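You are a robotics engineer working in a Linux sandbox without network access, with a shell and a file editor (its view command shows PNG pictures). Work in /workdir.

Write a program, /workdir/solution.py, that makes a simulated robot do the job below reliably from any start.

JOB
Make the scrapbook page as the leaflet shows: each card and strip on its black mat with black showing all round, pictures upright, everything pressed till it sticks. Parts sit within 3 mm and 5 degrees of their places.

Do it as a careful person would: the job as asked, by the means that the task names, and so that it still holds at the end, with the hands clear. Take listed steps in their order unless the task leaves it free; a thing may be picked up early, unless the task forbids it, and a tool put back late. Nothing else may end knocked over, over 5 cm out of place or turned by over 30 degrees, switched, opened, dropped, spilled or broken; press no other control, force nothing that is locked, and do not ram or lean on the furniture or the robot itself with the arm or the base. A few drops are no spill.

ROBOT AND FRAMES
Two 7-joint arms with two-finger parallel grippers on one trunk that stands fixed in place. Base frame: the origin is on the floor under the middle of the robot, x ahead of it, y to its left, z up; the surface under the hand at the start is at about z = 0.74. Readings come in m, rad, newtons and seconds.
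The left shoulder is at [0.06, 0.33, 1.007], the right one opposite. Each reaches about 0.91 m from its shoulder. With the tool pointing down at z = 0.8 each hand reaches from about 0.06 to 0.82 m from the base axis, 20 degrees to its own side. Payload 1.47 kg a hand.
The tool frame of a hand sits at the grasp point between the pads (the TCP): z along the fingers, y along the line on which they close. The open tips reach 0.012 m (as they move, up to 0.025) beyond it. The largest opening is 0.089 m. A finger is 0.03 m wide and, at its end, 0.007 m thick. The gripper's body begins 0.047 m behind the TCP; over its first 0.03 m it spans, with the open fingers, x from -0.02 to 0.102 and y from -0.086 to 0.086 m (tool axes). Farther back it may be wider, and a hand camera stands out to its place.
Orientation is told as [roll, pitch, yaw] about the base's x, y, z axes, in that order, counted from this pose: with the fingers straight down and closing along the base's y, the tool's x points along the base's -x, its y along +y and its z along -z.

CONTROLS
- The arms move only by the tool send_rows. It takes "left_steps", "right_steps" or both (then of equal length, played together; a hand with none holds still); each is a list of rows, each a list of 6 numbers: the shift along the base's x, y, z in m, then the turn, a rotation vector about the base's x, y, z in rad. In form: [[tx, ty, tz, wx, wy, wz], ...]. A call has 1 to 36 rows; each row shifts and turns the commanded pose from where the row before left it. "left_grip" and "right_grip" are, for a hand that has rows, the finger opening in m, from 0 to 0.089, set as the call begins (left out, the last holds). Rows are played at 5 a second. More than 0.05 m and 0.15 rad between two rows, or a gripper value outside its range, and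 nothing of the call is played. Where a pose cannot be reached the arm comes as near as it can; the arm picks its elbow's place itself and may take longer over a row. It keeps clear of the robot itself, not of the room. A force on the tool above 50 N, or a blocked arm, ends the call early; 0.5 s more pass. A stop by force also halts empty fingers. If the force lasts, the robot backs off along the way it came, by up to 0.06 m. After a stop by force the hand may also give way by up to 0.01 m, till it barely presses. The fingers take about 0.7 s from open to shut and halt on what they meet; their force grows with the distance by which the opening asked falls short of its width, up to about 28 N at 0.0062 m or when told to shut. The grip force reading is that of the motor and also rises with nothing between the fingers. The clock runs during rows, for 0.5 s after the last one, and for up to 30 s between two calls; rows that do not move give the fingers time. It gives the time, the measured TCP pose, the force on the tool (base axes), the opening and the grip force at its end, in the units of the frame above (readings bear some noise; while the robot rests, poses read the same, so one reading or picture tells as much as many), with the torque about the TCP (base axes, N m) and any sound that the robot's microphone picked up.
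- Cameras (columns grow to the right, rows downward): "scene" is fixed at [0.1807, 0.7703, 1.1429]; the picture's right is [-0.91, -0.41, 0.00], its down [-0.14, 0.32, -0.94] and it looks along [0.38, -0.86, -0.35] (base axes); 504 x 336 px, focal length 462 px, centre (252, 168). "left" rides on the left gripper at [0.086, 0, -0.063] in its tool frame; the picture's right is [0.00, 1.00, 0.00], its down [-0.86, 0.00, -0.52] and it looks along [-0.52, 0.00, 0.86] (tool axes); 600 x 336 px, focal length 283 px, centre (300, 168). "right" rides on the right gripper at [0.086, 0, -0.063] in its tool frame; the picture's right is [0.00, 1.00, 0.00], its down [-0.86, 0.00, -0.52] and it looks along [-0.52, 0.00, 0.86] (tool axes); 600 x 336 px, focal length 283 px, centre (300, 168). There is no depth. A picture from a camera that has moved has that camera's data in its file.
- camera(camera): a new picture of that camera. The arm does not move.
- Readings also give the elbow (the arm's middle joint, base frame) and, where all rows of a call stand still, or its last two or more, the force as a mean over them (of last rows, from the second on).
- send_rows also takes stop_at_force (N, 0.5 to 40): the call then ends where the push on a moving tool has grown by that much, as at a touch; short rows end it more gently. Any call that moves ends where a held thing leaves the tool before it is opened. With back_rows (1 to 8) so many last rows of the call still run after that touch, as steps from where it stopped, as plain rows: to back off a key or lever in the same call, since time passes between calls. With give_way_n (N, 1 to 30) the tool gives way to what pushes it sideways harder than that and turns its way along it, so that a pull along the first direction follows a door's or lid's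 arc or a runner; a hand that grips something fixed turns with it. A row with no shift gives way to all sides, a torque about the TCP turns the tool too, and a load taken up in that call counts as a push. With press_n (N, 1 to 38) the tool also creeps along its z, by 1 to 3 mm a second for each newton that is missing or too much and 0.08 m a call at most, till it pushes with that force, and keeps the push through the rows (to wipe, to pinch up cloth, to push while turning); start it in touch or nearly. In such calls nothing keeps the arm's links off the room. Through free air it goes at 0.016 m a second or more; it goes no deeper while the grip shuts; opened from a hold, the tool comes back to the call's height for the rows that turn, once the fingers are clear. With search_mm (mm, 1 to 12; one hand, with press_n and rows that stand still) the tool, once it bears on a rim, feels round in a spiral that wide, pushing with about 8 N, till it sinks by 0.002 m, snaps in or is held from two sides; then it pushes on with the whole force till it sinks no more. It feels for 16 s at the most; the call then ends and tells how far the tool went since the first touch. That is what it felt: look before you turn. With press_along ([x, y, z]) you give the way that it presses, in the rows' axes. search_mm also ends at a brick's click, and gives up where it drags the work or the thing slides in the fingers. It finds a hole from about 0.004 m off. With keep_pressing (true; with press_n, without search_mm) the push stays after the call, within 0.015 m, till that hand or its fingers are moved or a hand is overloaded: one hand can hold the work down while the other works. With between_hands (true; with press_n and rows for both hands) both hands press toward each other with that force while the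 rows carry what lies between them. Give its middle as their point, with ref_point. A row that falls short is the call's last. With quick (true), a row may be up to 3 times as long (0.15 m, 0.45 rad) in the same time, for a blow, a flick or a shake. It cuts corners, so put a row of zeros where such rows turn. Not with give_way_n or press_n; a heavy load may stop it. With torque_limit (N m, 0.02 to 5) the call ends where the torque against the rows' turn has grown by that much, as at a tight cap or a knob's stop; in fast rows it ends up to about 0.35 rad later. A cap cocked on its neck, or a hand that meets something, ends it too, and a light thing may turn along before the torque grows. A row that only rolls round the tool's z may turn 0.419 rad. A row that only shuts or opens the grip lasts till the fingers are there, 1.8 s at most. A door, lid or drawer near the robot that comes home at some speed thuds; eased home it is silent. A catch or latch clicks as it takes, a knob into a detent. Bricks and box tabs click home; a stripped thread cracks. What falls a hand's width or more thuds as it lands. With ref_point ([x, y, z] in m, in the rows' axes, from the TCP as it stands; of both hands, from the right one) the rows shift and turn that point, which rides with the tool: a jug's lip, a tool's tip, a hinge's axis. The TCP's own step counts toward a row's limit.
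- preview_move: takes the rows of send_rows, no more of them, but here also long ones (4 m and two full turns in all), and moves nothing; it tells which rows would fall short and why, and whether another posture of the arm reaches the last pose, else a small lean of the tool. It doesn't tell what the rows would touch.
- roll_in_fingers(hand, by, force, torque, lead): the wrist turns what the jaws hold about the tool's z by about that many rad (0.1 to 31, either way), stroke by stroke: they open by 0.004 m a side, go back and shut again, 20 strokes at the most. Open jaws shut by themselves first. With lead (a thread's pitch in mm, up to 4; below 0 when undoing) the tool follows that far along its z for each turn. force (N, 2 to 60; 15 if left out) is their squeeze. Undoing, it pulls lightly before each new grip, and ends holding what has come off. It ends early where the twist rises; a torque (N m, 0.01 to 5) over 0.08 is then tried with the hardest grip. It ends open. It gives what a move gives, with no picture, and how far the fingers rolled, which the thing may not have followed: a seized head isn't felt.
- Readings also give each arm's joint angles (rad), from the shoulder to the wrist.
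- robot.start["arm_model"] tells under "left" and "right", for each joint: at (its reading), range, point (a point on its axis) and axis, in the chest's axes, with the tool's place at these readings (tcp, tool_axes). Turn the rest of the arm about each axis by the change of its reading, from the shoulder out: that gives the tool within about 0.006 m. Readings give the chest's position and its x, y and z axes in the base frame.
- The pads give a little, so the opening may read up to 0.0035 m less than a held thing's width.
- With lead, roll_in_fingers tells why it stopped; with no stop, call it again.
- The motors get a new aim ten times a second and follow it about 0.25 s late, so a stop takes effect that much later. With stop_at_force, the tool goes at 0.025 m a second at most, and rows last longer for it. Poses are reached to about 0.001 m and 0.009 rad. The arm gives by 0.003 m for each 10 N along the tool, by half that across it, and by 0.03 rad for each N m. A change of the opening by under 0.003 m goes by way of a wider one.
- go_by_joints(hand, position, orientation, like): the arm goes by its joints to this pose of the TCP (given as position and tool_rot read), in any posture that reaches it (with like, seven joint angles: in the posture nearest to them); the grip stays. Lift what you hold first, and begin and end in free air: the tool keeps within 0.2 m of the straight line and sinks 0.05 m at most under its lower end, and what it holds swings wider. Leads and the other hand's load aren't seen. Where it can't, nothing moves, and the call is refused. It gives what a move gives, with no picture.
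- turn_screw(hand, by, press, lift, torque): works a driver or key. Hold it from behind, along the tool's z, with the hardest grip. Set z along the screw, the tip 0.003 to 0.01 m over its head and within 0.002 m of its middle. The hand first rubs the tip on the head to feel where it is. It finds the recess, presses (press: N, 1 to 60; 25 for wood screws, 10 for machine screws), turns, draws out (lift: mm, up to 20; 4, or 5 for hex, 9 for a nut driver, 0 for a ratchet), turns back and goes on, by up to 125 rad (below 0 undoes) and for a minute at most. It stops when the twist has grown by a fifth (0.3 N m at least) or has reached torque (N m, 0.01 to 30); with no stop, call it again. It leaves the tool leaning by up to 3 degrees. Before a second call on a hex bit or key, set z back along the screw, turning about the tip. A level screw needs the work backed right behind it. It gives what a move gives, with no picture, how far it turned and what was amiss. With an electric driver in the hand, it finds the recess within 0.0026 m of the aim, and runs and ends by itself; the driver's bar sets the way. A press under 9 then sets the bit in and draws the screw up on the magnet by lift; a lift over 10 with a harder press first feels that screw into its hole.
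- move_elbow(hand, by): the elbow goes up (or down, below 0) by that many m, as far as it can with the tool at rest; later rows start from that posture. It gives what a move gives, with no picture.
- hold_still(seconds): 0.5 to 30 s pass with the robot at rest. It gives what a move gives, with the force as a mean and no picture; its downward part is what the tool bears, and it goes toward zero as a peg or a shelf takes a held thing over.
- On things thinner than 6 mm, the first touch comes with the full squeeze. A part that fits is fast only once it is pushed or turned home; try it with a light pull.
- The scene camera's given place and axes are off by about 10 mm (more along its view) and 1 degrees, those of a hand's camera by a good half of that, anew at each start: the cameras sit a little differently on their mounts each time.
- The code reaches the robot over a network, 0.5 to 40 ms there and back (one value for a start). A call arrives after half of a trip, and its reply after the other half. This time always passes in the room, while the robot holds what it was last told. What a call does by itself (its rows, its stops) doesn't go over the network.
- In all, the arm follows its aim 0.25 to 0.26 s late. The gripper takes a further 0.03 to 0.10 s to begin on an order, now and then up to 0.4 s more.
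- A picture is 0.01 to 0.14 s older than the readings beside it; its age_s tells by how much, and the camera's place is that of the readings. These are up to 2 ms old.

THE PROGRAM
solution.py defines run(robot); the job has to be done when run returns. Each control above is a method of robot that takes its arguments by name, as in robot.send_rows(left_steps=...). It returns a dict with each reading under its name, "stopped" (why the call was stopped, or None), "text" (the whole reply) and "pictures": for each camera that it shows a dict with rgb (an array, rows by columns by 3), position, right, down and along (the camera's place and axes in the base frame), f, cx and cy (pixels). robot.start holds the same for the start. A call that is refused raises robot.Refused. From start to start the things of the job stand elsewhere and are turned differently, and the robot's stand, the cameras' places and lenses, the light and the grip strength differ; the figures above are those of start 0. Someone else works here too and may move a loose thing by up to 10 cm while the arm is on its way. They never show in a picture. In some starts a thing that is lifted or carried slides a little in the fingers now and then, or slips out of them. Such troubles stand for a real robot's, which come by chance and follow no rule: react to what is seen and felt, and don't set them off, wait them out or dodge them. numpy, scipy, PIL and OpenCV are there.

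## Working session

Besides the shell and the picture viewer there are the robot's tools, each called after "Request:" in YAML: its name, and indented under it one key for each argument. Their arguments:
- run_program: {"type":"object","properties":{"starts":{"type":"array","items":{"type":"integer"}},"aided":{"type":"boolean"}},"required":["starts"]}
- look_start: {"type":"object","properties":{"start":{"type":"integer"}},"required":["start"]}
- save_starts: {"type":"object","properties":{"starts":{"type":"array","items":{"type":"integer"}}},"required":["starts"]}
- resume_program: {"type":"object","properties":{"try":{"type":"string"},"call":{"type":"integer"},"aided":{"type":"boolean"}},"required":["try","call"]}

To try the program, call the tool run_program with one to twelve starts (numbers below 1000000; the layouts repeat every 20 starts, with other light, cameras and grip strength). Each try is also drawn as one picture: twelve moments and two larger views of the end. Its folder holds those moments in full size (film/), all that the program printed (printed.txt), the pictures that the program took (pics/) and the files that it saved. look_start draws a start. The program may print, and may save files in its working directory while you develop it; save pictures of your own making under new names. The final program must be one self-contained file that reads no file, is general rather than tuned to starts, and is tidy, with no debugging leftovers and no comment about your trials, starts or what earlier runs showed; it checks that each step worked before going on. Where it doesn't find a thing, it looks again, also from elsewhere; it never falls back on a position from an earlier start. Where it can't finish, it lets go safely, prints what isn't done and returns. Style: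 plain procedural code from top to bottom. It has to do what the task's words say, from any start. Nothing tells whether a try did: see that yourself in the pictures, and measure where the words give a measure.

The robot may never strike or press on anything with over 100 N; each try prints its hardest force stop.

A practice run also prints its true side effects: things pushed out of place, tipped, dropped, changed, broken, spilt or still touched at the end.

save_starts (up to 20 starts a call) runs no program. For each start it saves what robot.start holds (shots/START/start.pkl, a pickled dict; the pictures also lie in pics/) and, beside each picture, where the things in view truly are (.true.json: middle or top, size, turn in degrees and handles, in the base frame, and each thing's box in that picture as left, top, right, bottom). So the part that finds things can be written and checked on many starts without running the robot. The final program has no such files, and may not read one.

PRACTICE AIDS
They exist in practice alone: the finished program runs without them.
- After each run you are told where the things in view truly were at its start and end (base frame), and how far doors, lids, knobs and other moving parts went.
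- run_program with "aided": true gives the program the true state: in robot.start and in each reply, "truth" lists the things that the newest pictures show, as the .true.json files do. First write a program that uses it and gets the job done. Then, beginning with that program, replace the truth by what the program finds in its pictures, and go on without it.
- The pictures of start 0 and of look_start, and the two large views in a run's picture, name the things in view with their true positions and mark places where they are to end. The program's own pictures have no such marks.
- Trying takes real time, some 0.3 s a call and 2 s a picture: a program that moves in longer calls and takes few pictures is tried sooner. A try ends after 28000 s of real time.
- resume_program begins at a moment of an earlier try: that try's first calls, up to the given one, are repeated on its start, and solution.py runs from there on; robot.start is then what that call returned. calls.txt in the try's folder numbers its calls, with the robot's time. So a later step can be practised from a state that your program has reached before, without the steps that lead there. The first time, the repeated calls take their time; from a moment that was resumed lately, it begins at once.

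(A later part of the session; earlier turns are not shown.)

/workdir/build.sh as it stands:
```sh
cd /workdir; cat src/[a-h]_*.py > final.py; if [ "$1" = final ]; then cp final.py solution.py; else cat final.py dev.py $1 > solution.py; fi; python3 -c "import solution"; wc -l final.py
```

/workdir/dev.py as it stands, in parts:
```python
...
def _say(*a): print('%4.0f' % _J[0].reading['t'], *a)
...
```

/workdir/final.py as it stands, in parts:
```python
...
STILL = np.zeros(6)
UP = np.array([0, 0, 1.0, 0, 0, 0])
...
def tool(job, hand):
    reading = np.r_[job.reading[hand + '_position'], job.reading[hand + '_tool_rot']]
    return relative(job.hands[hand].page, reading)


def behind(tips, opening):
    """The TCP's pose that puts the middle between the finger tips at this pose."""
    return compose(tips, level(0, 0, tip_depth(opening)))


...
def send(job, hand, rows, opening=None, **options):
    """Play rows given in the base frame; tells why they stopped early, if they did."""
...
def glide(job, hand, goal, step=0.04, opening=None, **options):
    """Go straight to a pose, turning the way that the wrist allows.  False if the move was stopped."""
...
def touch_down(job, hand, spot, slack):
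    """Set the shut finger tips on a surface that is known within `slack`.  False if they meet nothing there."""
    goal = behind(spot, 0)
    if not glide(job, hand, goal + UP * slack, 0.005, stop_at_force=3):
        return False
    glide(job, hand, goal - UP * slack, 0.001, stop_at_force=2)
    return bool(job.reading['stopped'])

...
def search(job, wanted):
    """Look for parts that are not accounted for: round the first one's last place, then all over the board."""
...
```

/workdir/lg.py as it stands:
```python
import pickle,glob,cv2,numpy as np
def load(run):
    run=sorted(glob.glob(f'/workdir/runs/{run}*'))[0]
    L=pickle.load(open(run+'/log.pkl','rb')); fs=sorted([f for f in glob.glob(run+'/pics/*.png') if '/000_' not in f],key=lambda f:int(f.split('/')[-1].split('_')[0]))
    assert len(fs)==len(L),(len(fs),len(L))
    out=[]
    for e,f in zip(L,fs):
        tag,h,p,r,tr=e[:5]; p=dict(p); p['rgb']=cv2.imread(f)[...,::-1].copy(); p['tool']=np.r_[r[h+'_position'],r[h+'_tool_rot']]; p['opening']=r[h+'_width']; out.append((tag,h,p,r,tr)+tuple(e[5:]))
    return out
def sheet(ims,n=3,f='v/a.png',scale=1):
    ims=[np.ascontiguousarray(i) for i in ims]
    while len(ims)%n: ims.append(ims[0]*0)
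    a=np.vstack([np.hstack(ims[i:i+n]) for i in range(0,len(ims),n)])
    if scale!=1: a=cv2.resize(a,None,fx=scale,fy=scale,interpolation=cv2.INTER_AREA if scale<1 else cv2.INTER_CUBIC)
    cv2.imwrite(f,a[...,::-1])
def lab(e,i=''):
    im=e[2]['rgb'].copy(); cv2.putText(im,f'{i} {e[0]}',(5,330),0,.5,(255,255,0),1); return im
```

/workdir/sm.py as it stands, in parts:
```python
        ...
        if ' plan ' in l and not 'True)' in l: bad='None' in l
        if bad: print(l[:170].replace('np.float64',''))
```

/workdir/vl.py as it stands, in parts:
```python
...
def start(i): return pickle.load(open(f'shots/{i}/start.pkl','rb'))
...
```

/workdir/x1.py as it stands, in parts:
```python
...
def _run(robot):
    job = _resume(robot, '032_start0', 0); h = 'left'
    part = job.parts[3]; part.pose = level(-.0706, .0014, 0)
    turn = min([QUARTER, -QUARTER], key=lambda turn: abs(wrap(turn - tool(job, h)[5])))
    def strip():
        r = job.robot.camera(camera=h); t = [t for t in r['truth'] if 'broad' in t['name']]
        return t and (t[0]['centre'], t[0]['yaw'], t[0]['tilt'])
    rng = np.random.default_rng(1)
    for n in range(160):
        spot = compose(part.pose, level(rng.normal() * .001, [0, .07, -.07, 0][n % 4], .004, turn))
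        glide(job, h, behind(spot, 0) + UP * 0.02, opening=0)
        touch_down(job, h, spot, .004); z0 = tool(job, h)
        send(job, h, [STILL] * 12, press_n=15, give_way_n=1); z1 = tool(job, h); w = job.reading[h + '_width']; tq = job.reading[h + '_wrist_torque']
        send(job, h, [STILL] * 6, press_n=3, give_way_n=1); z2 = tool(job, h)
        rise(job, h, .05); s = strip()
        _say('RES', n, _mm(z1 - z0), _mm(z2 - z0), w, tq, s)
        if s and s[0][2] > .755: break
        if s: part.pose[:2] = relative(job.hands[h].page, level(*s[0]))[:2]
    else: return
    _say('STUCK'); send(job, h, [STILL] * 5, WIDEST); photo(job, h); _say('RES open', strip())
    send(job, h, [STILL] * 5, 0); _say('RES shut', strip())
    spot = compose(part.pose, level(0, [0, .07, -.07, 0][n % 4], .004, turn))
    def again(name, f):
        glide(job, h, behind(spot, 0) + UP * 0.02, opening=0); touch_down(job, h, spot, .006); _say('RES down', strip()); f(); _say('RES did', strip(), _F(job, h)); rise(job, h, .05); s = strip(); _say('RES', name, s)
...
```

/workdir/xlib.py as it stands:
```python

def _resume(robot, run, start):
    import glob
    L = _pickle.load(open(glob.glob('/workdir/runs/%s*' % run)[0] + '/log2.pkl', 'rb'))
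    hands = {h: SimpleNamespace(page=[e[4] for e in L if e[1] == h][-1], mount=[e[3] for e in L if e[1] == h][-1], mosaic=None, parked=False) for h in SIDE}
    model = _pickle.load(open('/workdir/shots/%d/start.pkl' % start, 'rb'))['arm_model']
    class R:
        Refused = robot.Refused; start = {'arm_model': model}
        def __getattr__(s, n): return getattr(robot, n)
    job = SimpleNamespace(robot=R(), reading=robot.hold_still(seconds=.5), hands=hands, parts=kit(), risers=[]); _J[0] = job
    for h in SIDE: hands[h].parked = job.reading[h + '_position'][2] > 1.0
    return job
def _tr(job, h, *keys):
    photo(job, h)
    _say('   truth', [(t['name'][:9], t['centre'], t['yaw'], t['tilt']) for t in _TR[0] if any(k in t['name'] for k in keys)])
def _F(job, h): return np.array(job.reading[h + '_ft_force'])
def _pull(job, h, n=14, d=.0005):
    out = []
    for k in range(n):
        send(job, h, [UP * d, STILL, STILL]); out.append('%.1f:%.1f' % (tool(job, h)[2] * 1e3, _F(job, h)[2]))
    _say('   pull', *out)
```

```bash
cd /workdir; grep -c RES runs/035_start0/out.txt; grep "RES\|STUCK\|STOP" runs/035_start0/out.txt | tail -16; grep RES runs/035_start0/out.txt | sed 's/.*(\[/[/' | uniq -c
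```

```text
160
1877 RES 144 [ 0.6 -0.9 -0.2 -0.2  0.1  0. ] [-0.7  0.4 -0.1  0.   0.1  0.1] 0.0 [-0.01, 0.01, 0.0] ([0.518, -0.069, 0.75], -90.0, 0)
1888 RES 145 [ 0.4 -0.3 -0.3 -0.3  0.2  0. ] [-1.8  1.2 -0.3  0.1  0.   0.1] 0.0 [0.06, 0.08, 0.04] ([0.517, -0.068, 0.75], -90.0, 0)
1900 RES 146 [ 0.3 -0.3 -0.3  0.1 -0.1 -0.2] [-0.8  0.9 -0.3  0.3 -0.3 -0.2] 0.0 [0.07, 0.02, 0.02] ([0.517, -0.068, 0.75], -90.0, 0)
1910 RES 147 [ 0.3 -0.4 -0.2  0.   0.1  0. ] [-1.1  0.7  0.   0.2 -0.1  0.1] 0.0 [0.01, 0.02, -0.01] ([0.517, -0.068, 0.75], -90.0, 0)
1920 RES 148 [ 0.2 -0.3 -0.2 -0.5  0.   0.2] [-1.1  0.6  0.  -0.4  0.   0.2] 0.0 [0.06, -0.03, -0.03] ([0.517, -0.068, 0.75], -90.0, 0)
1931 RES 149 [ 0.1 -0.2 -0.2 -0.3  0.   0. ] [-1.2  0.9 -0.1  0.2 -0.1  0. ] 0.0 [-0.05, 0.07, 0.01] ([0.517, -0.068, 0.75], -90.0, 0)
1941 RES 150 [ 0.5 -0.6 -0.2 -0.2 -0.3  0.1] [-0.8  0.4 -0.2  0.3 -0.6  0.2] 0.0 [0.09, 0.04, -0.01] ([0.517, -0.068, 0.75], -90.0, 0)
1951 RES 151 [ 0.2 -0.3 -0.2 -0.3  0.   0.1] [-0.7  0.9  0.   0.2 -0.2  0.1] 0.0 [0.02, -0.02, 0.01] ([0.517, -0.068, 0.75], -90.0, 0)
1962 RES 152 [ 0.3 -0.3 -0.2 -0.1  0.   0.1] [-1.   1.1 -0.3  0.1 -0.1  0.2] 0.0 [-0.01, -0.01, 0.0] ([0.517, -0.068, 0.75], -90.0, 0)
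1972 RES 153 [ 0.1 -0.2 -0.2 -0.5  0.1  0. ] [-0.9  0.6 -0.1  0.1 -0.   0.1] 0.0 [-0.05, 0.02, 0.0] ([0.517, -0.068, 0.75], -90.0, 0)
1984 RES 154 [ 0.2 -0.3 -0.3 -0.1  0.   0. ] [-1.   0.9  0.   0.   0.   0.1] 0.0 [0.02, 0.04, 0.0] ([0.517, -0.068, 0.75], -90.0, 0)
1994 RES 155 [ 0.4 -0.4 -0.2 -0.2  0.2 -0.1] [-1.   0.9 -0.5  0.2 -0.1  0. ] 0.0 [-0.01, 0.03, 0.03] ([0.517, -0.068, 0.75], -90.0, 0)
2004 RES 156 [-0.1 -0.3 -0.2 -0.6 -0.1  0.1] [-1.3  1.1 -0.1 -0.3 -0.2  0.2] 0.0 [-0.01, -0.02, -0.03] ([0.517, -0.068, 0.75], -90.0, 0)
2014 RES 157 [ 0.5 -0.5 -0.3 -0.3  0.1 -0.1] [-0.9  0.6 -0.1 -0.3  0.1  0.1] 0.0 [-0.07, 0.03, -0.01] ([0.517, -0.068, 0.75], -90.0, 0)
2025 RES 158 [ 0.7 -0.6 -0.3 -0.2 -0.3  0.1] [-0.3  0.6 -0.1  0.2 -0.5  0.1] 0.0 [0.08, -0.01, -0.01] ([0.517, -0.068, 0.75], -90.0, 0)
2035 RES 159 [ 0.1 -0.3 -0.2 -0.5 -0.2  0.1] [-1.2  1.  -0.2  0.  -0.2  0.2] 0.0 [-0.1, 0.02, -0.01] ([0.517, -0.068, 0.75], -90.0, 0)
     26 [0.51, -0.06, 0.75], -90.0, 0)
      3 [0.511, -0.06, 0.75], -90.0, 0)
      1 [0.511, -0.061, 0.75], -90.0, 0)
      2 [0.51, -0.06, 0.75], -90.0, 0)
      2 [0.511, -0.061, 0.75], -90.0, 0)
      1 [0.511, -0.06, 0.75], -90.0, 0)
      2 [0.511, -0.061, 0.75], -90.0, 0)
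      2 [0.511, -0.06, 0.75], -90.0, 0)
      8 [0.511, -0.061, 0.75], -90.0, 0)
      1 [0.511, -0.06, 0.75], -90.0, 0)
      8 [0.511, -0.061, 0.75], -90.0, 0)
      4 [0.512, -0.062, 0.75], -90.0, 0)
      1 [0.513, -0.062, 0.75], -90.0, 0)
     22 [0.512, -0.062, 0.75], -90.0, 0)
      1 [0.513, -0.063, 0.75], -90.0, 0)
      1 [0.514, -0.064, 0.75], -90.0, 0)
      1 [0.512, -0.063, 0.75], -90.0, 0)
      1 [0.512, -0.062, 0.75], -90.0, 0)
      1 [0.513, -0.063, 0.75], -90.0, 0)
      8 [0.514, -0.064, 0.75], -90.0, 0)
      3 [0.514, -0.065, 0.75], -90.0, 0)
      1 [0.515, -0.065, 0.75], -90.0, 0)
      3 [0.515, -0.066, 0.75], -90.0, 0)
     18 [0.516, -0.066, 0.75], -90.0, 0)
      1 [0.516, -0.067, 0.75], -90.0, 0)
      1 [0.516, -0.066, 0.75], -90.0, 0)
      5 [0.517, -0.067, 0.75], -90.0, 0)
      3 [0.517, -0.068, 0.75], -90.0, 0)
      4 [0.518, -0.068, 0.75], -90.0, 0)
     10 [0.518, -0.069, 0.75], -90.0, 0)
     15 [0.517, -0.068, 0.75], -90.0, 0)
```

```bash
cd /workdir; python3 - <<'EOF'
s=open('xs1.py').read()
s=s.replace("range(160)","range(70)")
s=s.replace("""        glide(job, h, behind(spot, 0) + UP * 0.02, opening=0)
        touch_down(job, h, spot, .004); z0 = tool(job, h)
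        send(job, h, [STILL] * 12, press_n=15, give_way_n=1);""","""        spot[3:5] = rng.normal(size=2) * rng.choice([.01, .05, .12]); F = int(rng.choice([25, 37])); op = rng.choice([0, 0, .004, .012])
        glide(job, h, behind(spot, 0) + UP * 0.02, opening=op)
        touch_down(job, h, spot, .006); z0 = tool(job, h)
        send(job, h, [STILL] * 12, press_n=F, give_way_n=1);""")
s=s.replace("_say('RES', n, ","_say('RES', n, F, op, np.degrees(spot[3:5]), ")
open('xs1.py','w').write(s)
EOF
cat xlib.py xs1.py > x1.py; sh build.sh x1.py
```

```text
1050 final.py
```

Request:
resume_program:
  try: "032_start0"
  call: 251
  aided: true

```text
start 0: the program ran to its end; ended at 1108 s after 490 calls; force stops 0; side effects: none; picture: runs/036_start0/film.png
truly, at the start (base frame, m): thin black strip middle [0.62, 0.185, 0.756], turned 0.0 degrees; orange pattern strip middle [0.62, 0.13, 0.756], turned 0.0 degrees; small black mat middle [0.695, -0.392, 0.756], turned -90.0 degrees; small beach print middle [0.695, -0.278, 0.756], turned -90.0 degrees; small black mat middle [0.585, -0.392, 0.756], turned -90.0 degrees; motto card middle [0.585, -0.278, 0.756], turned -90.0 degrees; small black mat middle [0.475, -0.392, 0.756], turned -90.0 degrees; small hills print middle [0.475, -0.278, 0.756], turned -90.0 degrees; broad black strip middle [0.62, 0.314, 0.756], turned 0.0 degrees; grey marbled band middle [0.62, 0.246, 0.756], turned 0.0 degrees; gold chipboard star middle [0.462, 0.145, 0.757], turned -90.0 degrees; brown chipboard compass middle [0.46, 0.215, 0.756], turned -90.0 degrees; red chipboard aeroplane middle [0.46, 0.285, 0.757], turned -90.0 degrees; polka-dot album page middle [0.58, -0.06, 0.747], turned -90.0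 degrees; pink project board middle [0.58, -0.06, 0.747], turned -90.0 degrees; scrapbook page leaflet middle [0.896, -0.152, 0.873], turned -83.0 degrees
truly, at the end (base frame, m): thin black strip middle [0.62, 0.185, 0.756], turned 0.0 degrees; orange pattern strip middle [0.621, 0.13, 0.756], turned 0.0 degrees; small beach print middle [0.696, -0.278, 0.756], turned -90.0 degrees; small black mat middle [0.59, 0.033, 0.75], turned -91.0 degrees; small black mat middle [0.592, -0.06, 0.75], turned -91.0 degrees; small hills print middle [0.476, -0.278, 0.756], turned -90.0 degrees; broad black strip middle [0.474, -0.022, 0.75], turned -89.0 degrees; grey marbled band middle [0.62, 0.246, 0.756], turned 0.0 degrees; gold chipboard star middle [0.462, 0.145, 0.757], turned -90.0 degrees; brown chipboard compass middle [0.46, 0.215, 0.756], turned -90.0 degrees; red chipboard aeroplane middle [0.46, 0.285, 0.757], turned -90.0 degrees; pink project board middle [0.581, -0.06, 0.747], turned -90.0 degrees; polka-dot album page middle [0.581, -0.061, 0.747], turned -90.0 degrees
1108 RES 69 25 0.0 [ 9.9 -4.4] [-1.   1.6 -1.5 -1.7  4.  -0.1] [-4.9  3.8 -1.2 -1.1  4.1 -0.1] 0.0 [-0.31, -0.12, 0.07] ([0.474, -0.022, 0.75], -89.0, 0)
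```

```bash
cd /workdir; grep -c RES runs/036_start0/out.txt; grep "RES\|STUCK\|STOP" runs/036_start0/out.txt | tail -16
```

```text
70
 958 RES 55 25 0.0 [-1.   0.9] [ 0.5 -0.7 -0.5  0.3 -0.9  0.1] [-1.6  1.7 -0.1  0.7 -1.3  0.3] 0.0 [-0.02, 0.05, 0.01] ([0.486, -0.037, 0.75], -89.0, 0)
 969 RES 56 25 0.0 [ 0.1 -0.4] [ 0.4 -0.9 -0.5 -0.6  0.2 -0.2] [-1.6  1.6 -0.1 -0.1 -0.2  0. ] 0.0 [-0.01, 0.05, 0.04] ([0.486, -0.037, 0.75], -89.0, 0)
 980 RES 57 37 0.0 [0.2 1.3] [-0.2 -0.6 -1.1 -0.4 -1.1  0.2] [-4.9  3.2 -0.5  0.6 -1.8  0.2] 0.0 [0.07, 0.05, 0.06] ([0.486, -0.037, 0.75], -89.0, 0)
 991 RES 58 37 0.012 [ 1.8 -5. ] [ 2.5  1.6 -2.5 -0.1  4.9 -0.5] [-2.2  4.7 -1.4  0.1  5.  -0.5] 0.0132 [-0.11, 0.04, -0.04] ([0.486, -0.037, 0.75], -89.0, 0)
1001 RES 59 25 0.0 [ 0.2 -0.4] [ 0.2 -0.4 -0.4 -0.9  0.4 -0.2] [-2.1  2.4  0.1  0.1  0.3  0. ] 0.0 [-0.05, 0.0, 0.05] ([0.486, -0.037, 0.75], -89.0, 0)
1012 RES 60 37 0.012 [-0.4  0.2] [ 1.6 -1.5 -0.4  0.2 -0.5 -0.4] [-2.6  3.3 -0.2  0.9 -0.7 -0.3] 0.0126 [-0.03, 0.07, 0.02] ([0.483, -0.034, 0.75], -89.0, 0)
1022    STOP stopped in row 6 (left hand): the held thing left the tool;  [-105.4   99.5   29.     0.7    0.    90.2]
1024 RES 61 37 0.004 [-0.4  0.5] [-2.2 -0.6 -1.3 -0.4  0.  -0.1] [-7.1  3.5  0.   1.  -0.3  0.5] 0.0001 [0.06, 0.04, 0.06] ([0.483, -0.034, 0.75], -89.0, 0)
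1034 RES 62 37 0.0 [4.3 5.9] [-0.8 -2.4 -2.2 -2.  -4.8  0.1] [-4.3  0.7 -1.6 -1.3 -6.  -0.3] 0.0 [0.49, -0.1, 0.09] ([0.483, -0.034, 0.75], -89.0, 0)
1045 RES 63 37 0.0 [-6.2  3. ] [ 1.7 -2.3 -1.1  1.1 -2.9  0.2] [-2.4  2.9 -0.9  2.3 -3.   0.6] 0.0 [0.11, 0.2, 0.08] ([0.48, -0.03, 0.75], -89.0, 0)
1056 RES 64 37 0.0 [-9.6 -1.6] [ 2.3 -1.1 -0.9  0.7  1.5 -0.7] [-0.6  3.6 -0.3  1.7  1.2 -0.1] 0.0 [0.01, 0.11, 0.1] ([0.478, -0.026, 0.75], -89.0, 0)
1066 RES 65 37 0.0 [2.2 0.4] [-0.4 -0.3 -0.8 -1.4 -0.3  0.1] [-4.9  3.1 -0.2 -0.5 -0.6  0.1] 0.0 [0.04, -0.08, 0.02] ([0.478, -0.026, 0.75], -89.0, 0)
1076 RES 66 25 0.012 [1.9 5.1] [ 2.9 -1.8 -1.6 -0.2 -3.6 -0.1] [-0.6 -0.8 -0.8  0.2 -4.4 -0.3] 0.0121 [0.36, 0.0, -0.02] ([0.478, -0.026, 0.75], -89.0, 0)
1087 RES 67 37 0.0 [-1.4 -2. ] [ 0.5  0.5 -0.9 -0.6  2.1 -0.3] [-3.9  5.3 -0.5  0.8  1.7 -0.2] 0.0001 [0.06, 0.1, 0.03] ([0.474, -0.022, 0.75], -89.0, 0)
1098 RES 68 25 0.012 [4.1 0. ] [ 3.6 -0.3 -1.4 -0.6 -0.2  0. ] [-0.2  1.  -0.1  0.2  0.1 -0.3] 0.0132 [-0.05, 0.07, -0.02] ([0.474, -0.022, 0.75], -89.0, 0)
1108 RES 69 25 0.0 [ 9.9 -4.4] [-1.   1.6 -1.5 -1.7  4.  -0.1] [-4.9  3.8 -1.2 -1.1  4.1 -0.1] 0.0 [-0.31, -0.12, 0.07] ([0.474, -0.022, 0.75], -89.0, 0)
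```

```bash
cd /workdir; for r in 12 3 8; do echo == $r; grep -B4 -A7 "FAILED" runs/032_start$r/out.txt | cut -c1-150 | sed 's/np.float64//'; done; tail -12 runs/032_start3/out.txt | cut -c1-150
```

```text
== 12
 386 == done broad black strip [-0.8 -0.   0.   0.   0.   0.1]
 386  plan thin black strip ('left', (0, False), (12.5), 'tips', array([  74.7,  245.1,    3. ,    0. ,    0. , -180. ]), '')
 396   #32 pick thin black strip [ 39.  245.1   6.1  -0.1  -0.   90. ] | [ 40. 245.   6.  90.]
 399    settle True  [ 0.4 -0.3  0.3 -0.1]
 402  PICK FAILED 0.0357 0.1 None
 404  plan thin black strip ('right', (4, False), (13.0), 'tips', array([  4. , 245.1,   3.5,   0. ,   0. ,  -0. ]), '')
 416   #34 pick thin black strip [ 40.7 244.6   6.2   0.   -0.   89.9] | [ 40. 245.   6.  90.]
 422    settle True  [ 0.1  0.  -0.3  0.1]
 427  picked 0.03 22.1 [ 34.8  -0.  -22.5  -0.2   0.1  90.1]
 434   #35 lay thin black strip [84.3  0.1  8.  -0.1  0.4 -0.4] | [85.  0.  9.  0.]
 439    settle True  [ 0.3 -0.2 -0.1 -0.4]
 442    settle True  [ 0.1 -0.2 -0.6 -0.1]
== 3
 881  check aeroplane True off 302.4
 881  plan aeroplane ('right', (3, False), (11.3), 'tips', array([-132.7,   39.9,   -0. ,    0. ,    0. ,   -0.2]), '')
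 893   #74 pick aeroplane [-132.6   39.6   -0.2   -0.     0.1   -0.2] | [-133.    40.    -0.5    0. ]
 897    settle True  [-0.5  0.1 -0.6 -0.3]
 901  PICK FAILED 0.0332 0.1 None
 910  refind True [581.6  38.  747.9   0.    0.    0. ]
 920   #76 search aeroplane [-133.4   37.8    1.    -0.     0.    -0.3] | [-133.    38.     0.5    0. ]
 920  plan aeroplane ('right', (3, False), (15.3), 'tips', array([-133.4,   37.7,    0. ,    0. ,    0. ,   -0.3]), '')
 936   #78 pick aeroplane [-132.6   38.    -1.    -0.     0.    -0.5] | [-133.    38.     0.5    0. ]
 940    settle True  [ 0.2  0.5 -0.2  0.2]
 947  picked 0.0422 27.5 [ -1.    0.1 -25.2   0.2   0.1   0.2]
 948    STOP stopped in row 5 (right hand): the held thing left the tool; [-12.7 -33.6  47.8  -0.5  -0.1  -1. ]
== 8
 903 == done compass [-0.7 -0.4  0.   0.   0.   1.1]
 903  plan star ('left', (2, False), (7.7), 'tips', array([-121.1,  207. ,    2.6,    0. ,    0. ,  162. ]), '')
 913   #72 pick star [-121.6  205.6    5.9    0.     0.    -0.1] | [-120.9  205.     6.5    0. ]
 920    settle True  [-1.5  0.6  1.  -0.3]
 922  PICK FAILED 0.0421 0.0 None
 925  plan star ('left', (1, False), (7.8), 'tips', array([-123.1,  204.5,    4.4,    0. ,    0. ,  125.9]), '')
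 932   #74 pick star [-121.7  206.3    5.2    0.     0.1    0. ] | [-120.9  205.     6.5    0. ]
 939    settle True  [ 0.3 -0.6 -0.6 -0.1]
 944  picked 0.0358 27.9 [   0.4   -1.9  -23.1    0.3   -0.1 -125.9]
 949   #75 lay star [-127.8 -109.1    6.7   -0.3    0.1    0.4] | [-127.9 -110.     7.5    0. ] tilt 1
 954    settle True  [-0.5  0.1  1.  -0.3]
 956    settle True  [ 0.4 -0.4 -0.4  0.1]
 920   #76 search aeroplane [-133.4   37.8    1.    -0.     0.    -0.3] | [-133.    38.     0.5    0. ]
 920  plan aeroplane ('right', (3, False), np.float64(15.3), 'tips', array([-133.4,   37.7,    0. ,    0. ,    0. ,   -0.3]), '')
 936   #78 pick aeroplane [-132.6   38.    -1.    -0.     0.    -0.5] | [-133.    38.     0.5    0. ]
 940    settle True  [ 0.2  0.5 -0.2  0.2]
 947  picked 0.0422 27.5 [ -1.    0.1 -25.2   0.2   0.1   0.2]
 948    STOP stopped in row 5 (right hand): the held thing left the tool; [-12.7 -33.6  47.8  -0.5  -0.1  -1. ]
 948  LOST [-13.7 -33.7  -0.8] tip z 23.6 [0.9, -2.0, 0.5]
 956  refind True [581.5  38.5 747.9   0.    0.   -0. ]
 968   #80 search aeroplane [-38.4 -26.    1.8   9.2  14.3  14.2] | [-37.  -27.    3.5  12. ] tilt 18
 968  plan aeroplane None
Stopped: no hand can take the aeroplane to its place
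Not done: aeroplane, compass, star
```

```bash
cd /workdir; for r in 023_start7 032_start12 032_start3 032_start8; do echo == $r; grep -A9 "plan aeroplane" runs/$r/out.txt | grep -v settle | head -24| cut -c1-190 | sed 's/np.float64//'; done; grep -n "^6[0-9][0-9] \(89[6-9]\|90[0-3]\|94\)" runs/032_start3/calls.txt; python3 l2.py 032_start3 71 72 74 76 78 80
```

```text
== 023_start7
 852  plan aeroplane ('left', (1, False), (11.5), 'tips', array([-120.7,  345.7,    2.2,    0. ,    0. ,  179.6]), 'RELAY [-132.   40.    0.    0.    0.    0.]')
 863   #75 pick aeroplane [-120.2  345.3    5.8   -0.    -0.    -0.1] | [-121.   345.     6.5    0. ]
 874  picked 0.0421 27.8 [  -0.9   -0.1  -22.7   -0.     0.1 -179.9]
 879   #76 lay aeroplane [-133.    38.9    7.4   -1.    -1.1    0.7] | [-134.    39.     7.5    0. ]
 884  laid [-132.3   39.8   -0.2] tip z 1.4 [-0.8, -0.2, 0.0]
 889   #77 check aeroplane [-133.2   40.2   -0.1   -0.    -0.    -0.9] | [-134.    40.    -0.5   -1. ]
 889  check aeroplane True off 303.3
 889  plan aeroplane ('right', (3, False), (11.7), 'tips', array([-133.2,   40.1,    0. ,    0. ,    0. ,   -0.9]), '')
 902   #79 pick aeroplane [-133.    40.    -0.3   -0.     0.1   -0.8] | [-134.    40.    -0.5   -1. ]
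 911  picked 0.042 27.6 [  0.9   0.1 -24.7   0.2  -0.3  -0.1]
 916   #80 lay aeroplane [ 125.1 -112.4    5.5   -0.6    0.8   -0.3] | [ 125.  -112.     5.5    0. ] tilt 1
 919  laid [ 127.4 -115.     0.2] tip z 1.9 [0.4, -0.7, -0.3]
 924   #81 check aeroplane [ 127.2 -115.3   -0.1   -0.     0.     0.5] | [ 127.  -115.    -0.5    0. ]
 924  check aeroplane True off 1.0
== 032_start12
 864  plan aeroplane ('right', (3, False), (11.3), 'tips', array([-120.3,  345. ,    3.4,    0. ,    0. ,   -0.1]), '')
 874    TRAVEL SHORT [-120.3  345.   120.     0.     0.    -0.1] [-122.8  346.4  124.2   -0.2    0.1    0.1]
 879   #68 pick aeroplane [-119.8  344.8    6.    -0.     0.     0. ] | [-121.   345.     6.5    0. ]
 889  picked 0.042 27.9 [  0.2   0.1 -23.    0.4   0.2  -0.1]
 894   #69 lay aeroplane [ 126.4 -116.     6.4   -1.5    0.2   -0.6] | [ 127.  -116.     6.5    0. ] tilt 1
 900  laid [ 126.8 -114.3   -0.2] tip z 1.7 [0.1, -0.2, 0.3]
 905   #70 check aeroplane [ 126.8 -114.8   -0.1   -0.     0.     0.7] | [ 127.  -114.    -0.5    1. ]
== 032_start3
 845  plan aeroplane ('left', (1, False), (11.6), 'tips', array([-121.1,  344.9,    3.6,    0. ,    0. ,  179.6]), 'RELAY [-132.   40.    0.    0.    0.    0.]')
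 855   #70 pick aeroplane [-121.5  344.5    6.7   -0.     0.     0.5] | [-121.   345.     6.5    0. ]
 865  picked 0.0419 28.0 [   1.2   -0.1  -22.5    0.3    0.4 -179.7]
 870   #71 lay aeroplane [-132.1   41.5    6.7   -0.3   -0.2   -0.1] | [-133.    42.     6.5   -1. ]
 876  laid [-132.    40.1    0.1] tip z 0.6 [0.3, -0.1, -0.1]
 881   #72 check aeroplane [-132.7   40.    -0.1   -0.     0.    -0.2] | [-133.    40.    -0.5    0. ]
 881  check aeroplane True off 302.4
 881  plan aeroplane ('right', (3, False), (11.3), 'tips', array([-132.7,   39.9,   -0. ,    0. ,    0. ,   -0.2]), '')
 893   #74 pick aeroplane [-132.6   39.6   -0.2   -0.     0.1   -0.2] | [-133.    40.    -0.5    0. ]
 901  PICK FAILED 0.0332 0.1 None
 910  refind True [581.6  38.  747.9   0.    0.    0. ]
 920   #76 search aeroplane [-133.4   37.8    1.    -0.     0.    -0.3] | [-133.    38.     0.5    0. ]
 920  plan aeroplane ('right', (3, False), (15.3), 'tips', array([-133.4,   37.7,    0. ,    0. ,    0. ,   -0.3]), '')
 936   #78 pick aeroplane [-132.6   38.    -1.    -0.     0.    -0.5] | [-133.    38.     0.5    0. ]
 947  picked 0.0422 27.5 [ -1.    0.1 -25.2   0.2   0.1   0.2]
 948    STOP stopped in row 5 (right hand): the held thing left the tool; [-12.7 -33.6  47.8  -0.5  -0.1  -1. ]
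 948  LOST [-13.7 -33.7  -0.8] tip z 23.6 [0.9, -2.0, 0.5]
 956  refind True [581.5  38.5 747.9   0.    0.   -0. ]
 968   #80 search aeroplane [-38.4 -26.    1.8   9.2  14.3  14.2] | [-37.  -27.    3.5  12. ] tilt 18
 968  plan aeroplane None
Stopped: no hand can take the aeroplane to its place
Not done: aeroplane, compass, star
== 032_start8
 781  plan aeroplane ('left', (3, False), (12.3), 'tips', array([-121.1,  345.6,    2. ,    0. ,    0. ,   -0.1]), '')
 793   #62 pick aeroplane [-122.   344.8    6.4   -0.    -0.    -0.2] | [-121.   345.     6.5    0. ]
 802  picked 0.0422 27.5 [  0.    0.1 -22.8  -0.2  -0.   -0.2]
 816   #63 lay aeroplane [ 129.5 -114.6    7.6   -0.3   -0.8   -0.5] | [ 127.  -115.     9.5    0. ]
 823  laid [ 127.2 -114.7   -0.4] tip z 1.4 [0.5, 0.3, 0.3]
 828   #64 check aeroplane [ 125.7 -114.6   -0.1   -0.     0.     0.1] | [ 126.  -115.    -0.5    0. ]
 828  check aeroplane True off 1.4
671:671 896.5 s send_rows
672:672 897.2 s send_rows
673:673 899.1 s send_rows
674:674 900.8 s send_rows
675:675 902.6 s send_rows
676:676 903.9 s send_rows
697:697 940.3 s send_rows
698:698 943.2 s send_rows
699:699 945.3 s send_rows
```

View /workdir/v/a.png

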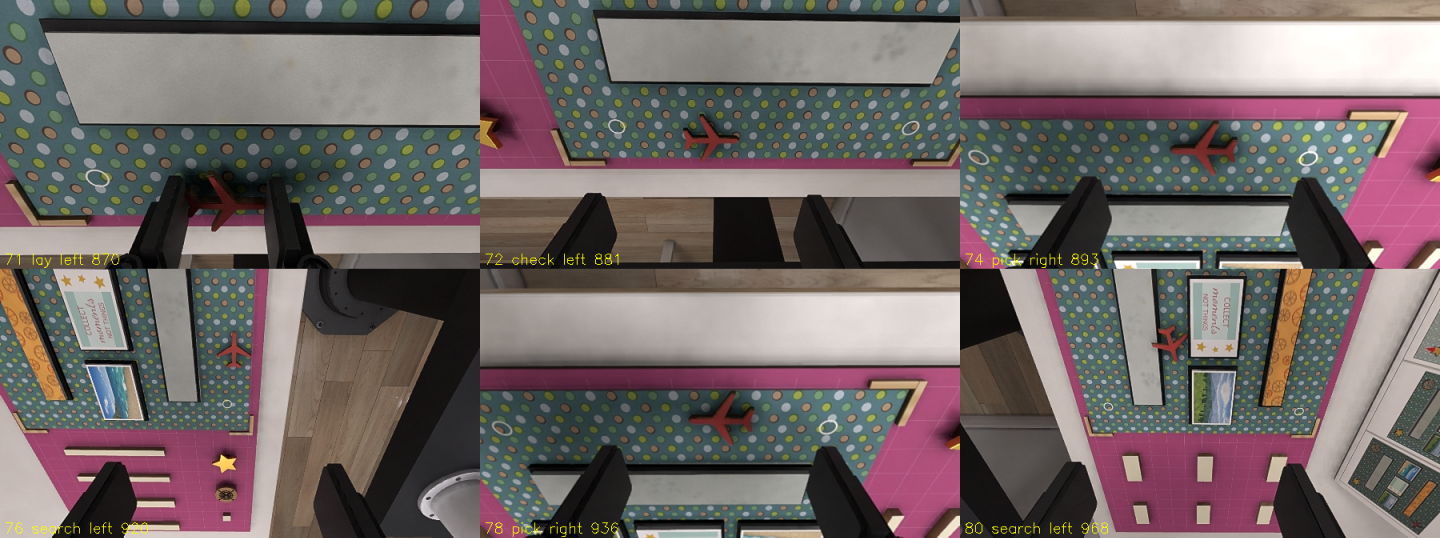

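```bash
cd /workdir; python3 - <<'EOF'
import re,numpy as np
L=open('runs/036_start0/out.txt').read().split('\n'); R=[]
for i,l in enumerate(L):
    if ' RES ' in l:
        t=[x for x in L[max(0,i-4):i] if 'touch' in x][-1]
        m=re.search(r'RES \d+ \d+ (\S+) \[(.*?)\]',l); a=np.radians(list(map(float,m.group(2).split())))
        if float(m.group(1))==0: R.append((abs(a[0]),abs(a[1]),1,float(t.split()[-1])))
R=np.array(R); c=np.linalg.lstsq(R[:,:3],R[:,3],rcond=None)[0]; print(c,np.std(R[:,:3]@c-R[:,3]),len(R))
print(R[np.argsort(-R[:,1])][:8].round(2))
import pickle
L=pickle.load(open('runs/032_start3/log2.pkl','rb'))
print([t for t in L[80][5] if 'chipb' in t['name']])
EOF
grep -A12 "LOST" runs/032_start12/out.txt | grep -v settle | cut -c1-150; python3 -c "import mujoco"
```

```text
[ 4.25995423 14.74098438 -0.28337215] 0.09719513163567362 36
[[0.07 0.31 1.   4.5 ]
 [0.13 0.11 1.   2.  ]
 [0.08 0.1  1.   1.6 ]
 [0.08 0.09 1.   1.4 ]
 [0.1  0.09 1.   1.5 ]
 [0.03 0.08 1.   1.  ]
 [0.05 0.08 1.   1.  ]
 [0.14 0.08 1.   1.5 ]]
[{'name': 'gold chipboard star', 'centre': [0.462, 0.245, 0.757], 'size': [0.038, 0.036, 0.005], 'yaw': -90.0, 'tilt': 0, 'foot_top_z': [0.754, 0.759]}, {'name': 'brown chipboard compass', 'centre': [0.46, 0.315, 0.756], 'size': [0.036, 0.036, 0.004], 'yaw': -90.0, 'tilt': 0, 'foot_top_z': [0.754, 0.758]}, {'name': 'red chipboard aeroplane', 'centre': [0.544, 0.013, 0.754], 'size': [0.042, 0.039, 0.005], 'yaw': -78.0, 'tilt': 18, 'foot_top_z': [0.743, 0.766]}]
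 568  LOST [10.4  2.1 -0. ] tip z 12.3 [-0.1, 0.7, 0.6]
 574  refind True [479.2 -60.3 748.2   0.    0.    0.1]
 583   #46 search motto card [ 6.5  1.6  5.5 -0.   0.   3.4] | [6. 2. 4. 3.]
 583  plan motto card ('right', (0, False), np.float64(10.8), 'tips', array([ 6.5,  1.6,  4. ,  0. ,  0. , 93.4]), '')
 589   #48 pick motto card [ 6.5  1.8  4.6 -0.  -0.   3.3] | [6. 2. 4. 3.]
 600  picked 0.0509 21.8 [  0.5   0.  -21.9   0.1  -0.1 -90. ]
 604   #49 lay motto card [ 8.9  1.   9.4  0.1 -0.2  0.1] | [8. 2. 9. 0.]
 610  laid [10.2  0.5 -0.2] tip z 5.1 [0.9, 0.3, 0.3]
 615   #50 check motto card [10.   0.4  4.3 -0.1  0.  -0.4] | [9. 1. 4. 0.]
 615  check motto card True off 0.9
```

```bash
cd /workdir; grep touch runs/035_start0/out.txt | awk '{print $3,$4}' | sort | uniq -c | tr '\n' ';'; cat runs/032*/out.txt | grep " touch" | awk '{print $3,$4}' | sort | uniq -c | tr '\n' ';'; python3 -c "
import pickle,numpy as np
m=pickle.load(open('shots/0/start.pkl','rb'))['arm_model']['left']
for p,a,r in zip(m['point'],m['axis'],m['range']): print(np.round(np.array(p)-m['tcp'],3),np.round(a,2),r)
"; grep -h settle runs/032*/out.txt | sed 's/.*\[//;s/\]//' | python3 -c "
import sys,numpy as np
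a=np.array([list(map(float,l.split())) for l in sys.stdin]); print(len(a),np.percentile(np.hypot(a[:,0],a[:,1]),[50,75,90,97,100]),np.percentile(abs(a[:,2]),[50,75,90,97,100]))"
```

```text
     43 True -0.1;     66 True -0.2;     28 True -0.3;     12 True -0.4;      3 True -0.5;      8 True 0.0;      3 True -0.0;     15 True -0.1;     21 True -0.2;     14 True -0.3;     13 True -0.4;      7 True -0.5;      7 True -0.6;      1 True -0.7;      4 True 0.0;      1 True 0.1;      1 True 0.2;[-0.35   0.116 -0.048] [ 0.  0. -1.] [-3.05433, 3.05433]
[-0.35   0.116 -0.048] [0.61 0.79 0.  ] [-2.02458, 2.05949]
[-0.439  0.184  0.223] [ 0.3  -0.23 -0.92] [-3.05433, 3.05433]
[-0.393  0.167  0.242] [ 0.39  0.92 -0.1 ] [-0.05236, 3.15905]
[-0.069  0.031  0.247] [-0.89  0.4   0.21] [-3.05433, 3.05433]
[-0.069  0.031  0.247] [0.41 0.91 0.  ] [-1.65806, 3.10669]
[0.   0.   0.15] [0. 0. 1.] [-3.05433, 3.05433]
137 [0.42426407 0.53851648 0.83653282 1.19726942 1.61554944] [0.3 0.5 0.7 0.8 1.2]
```

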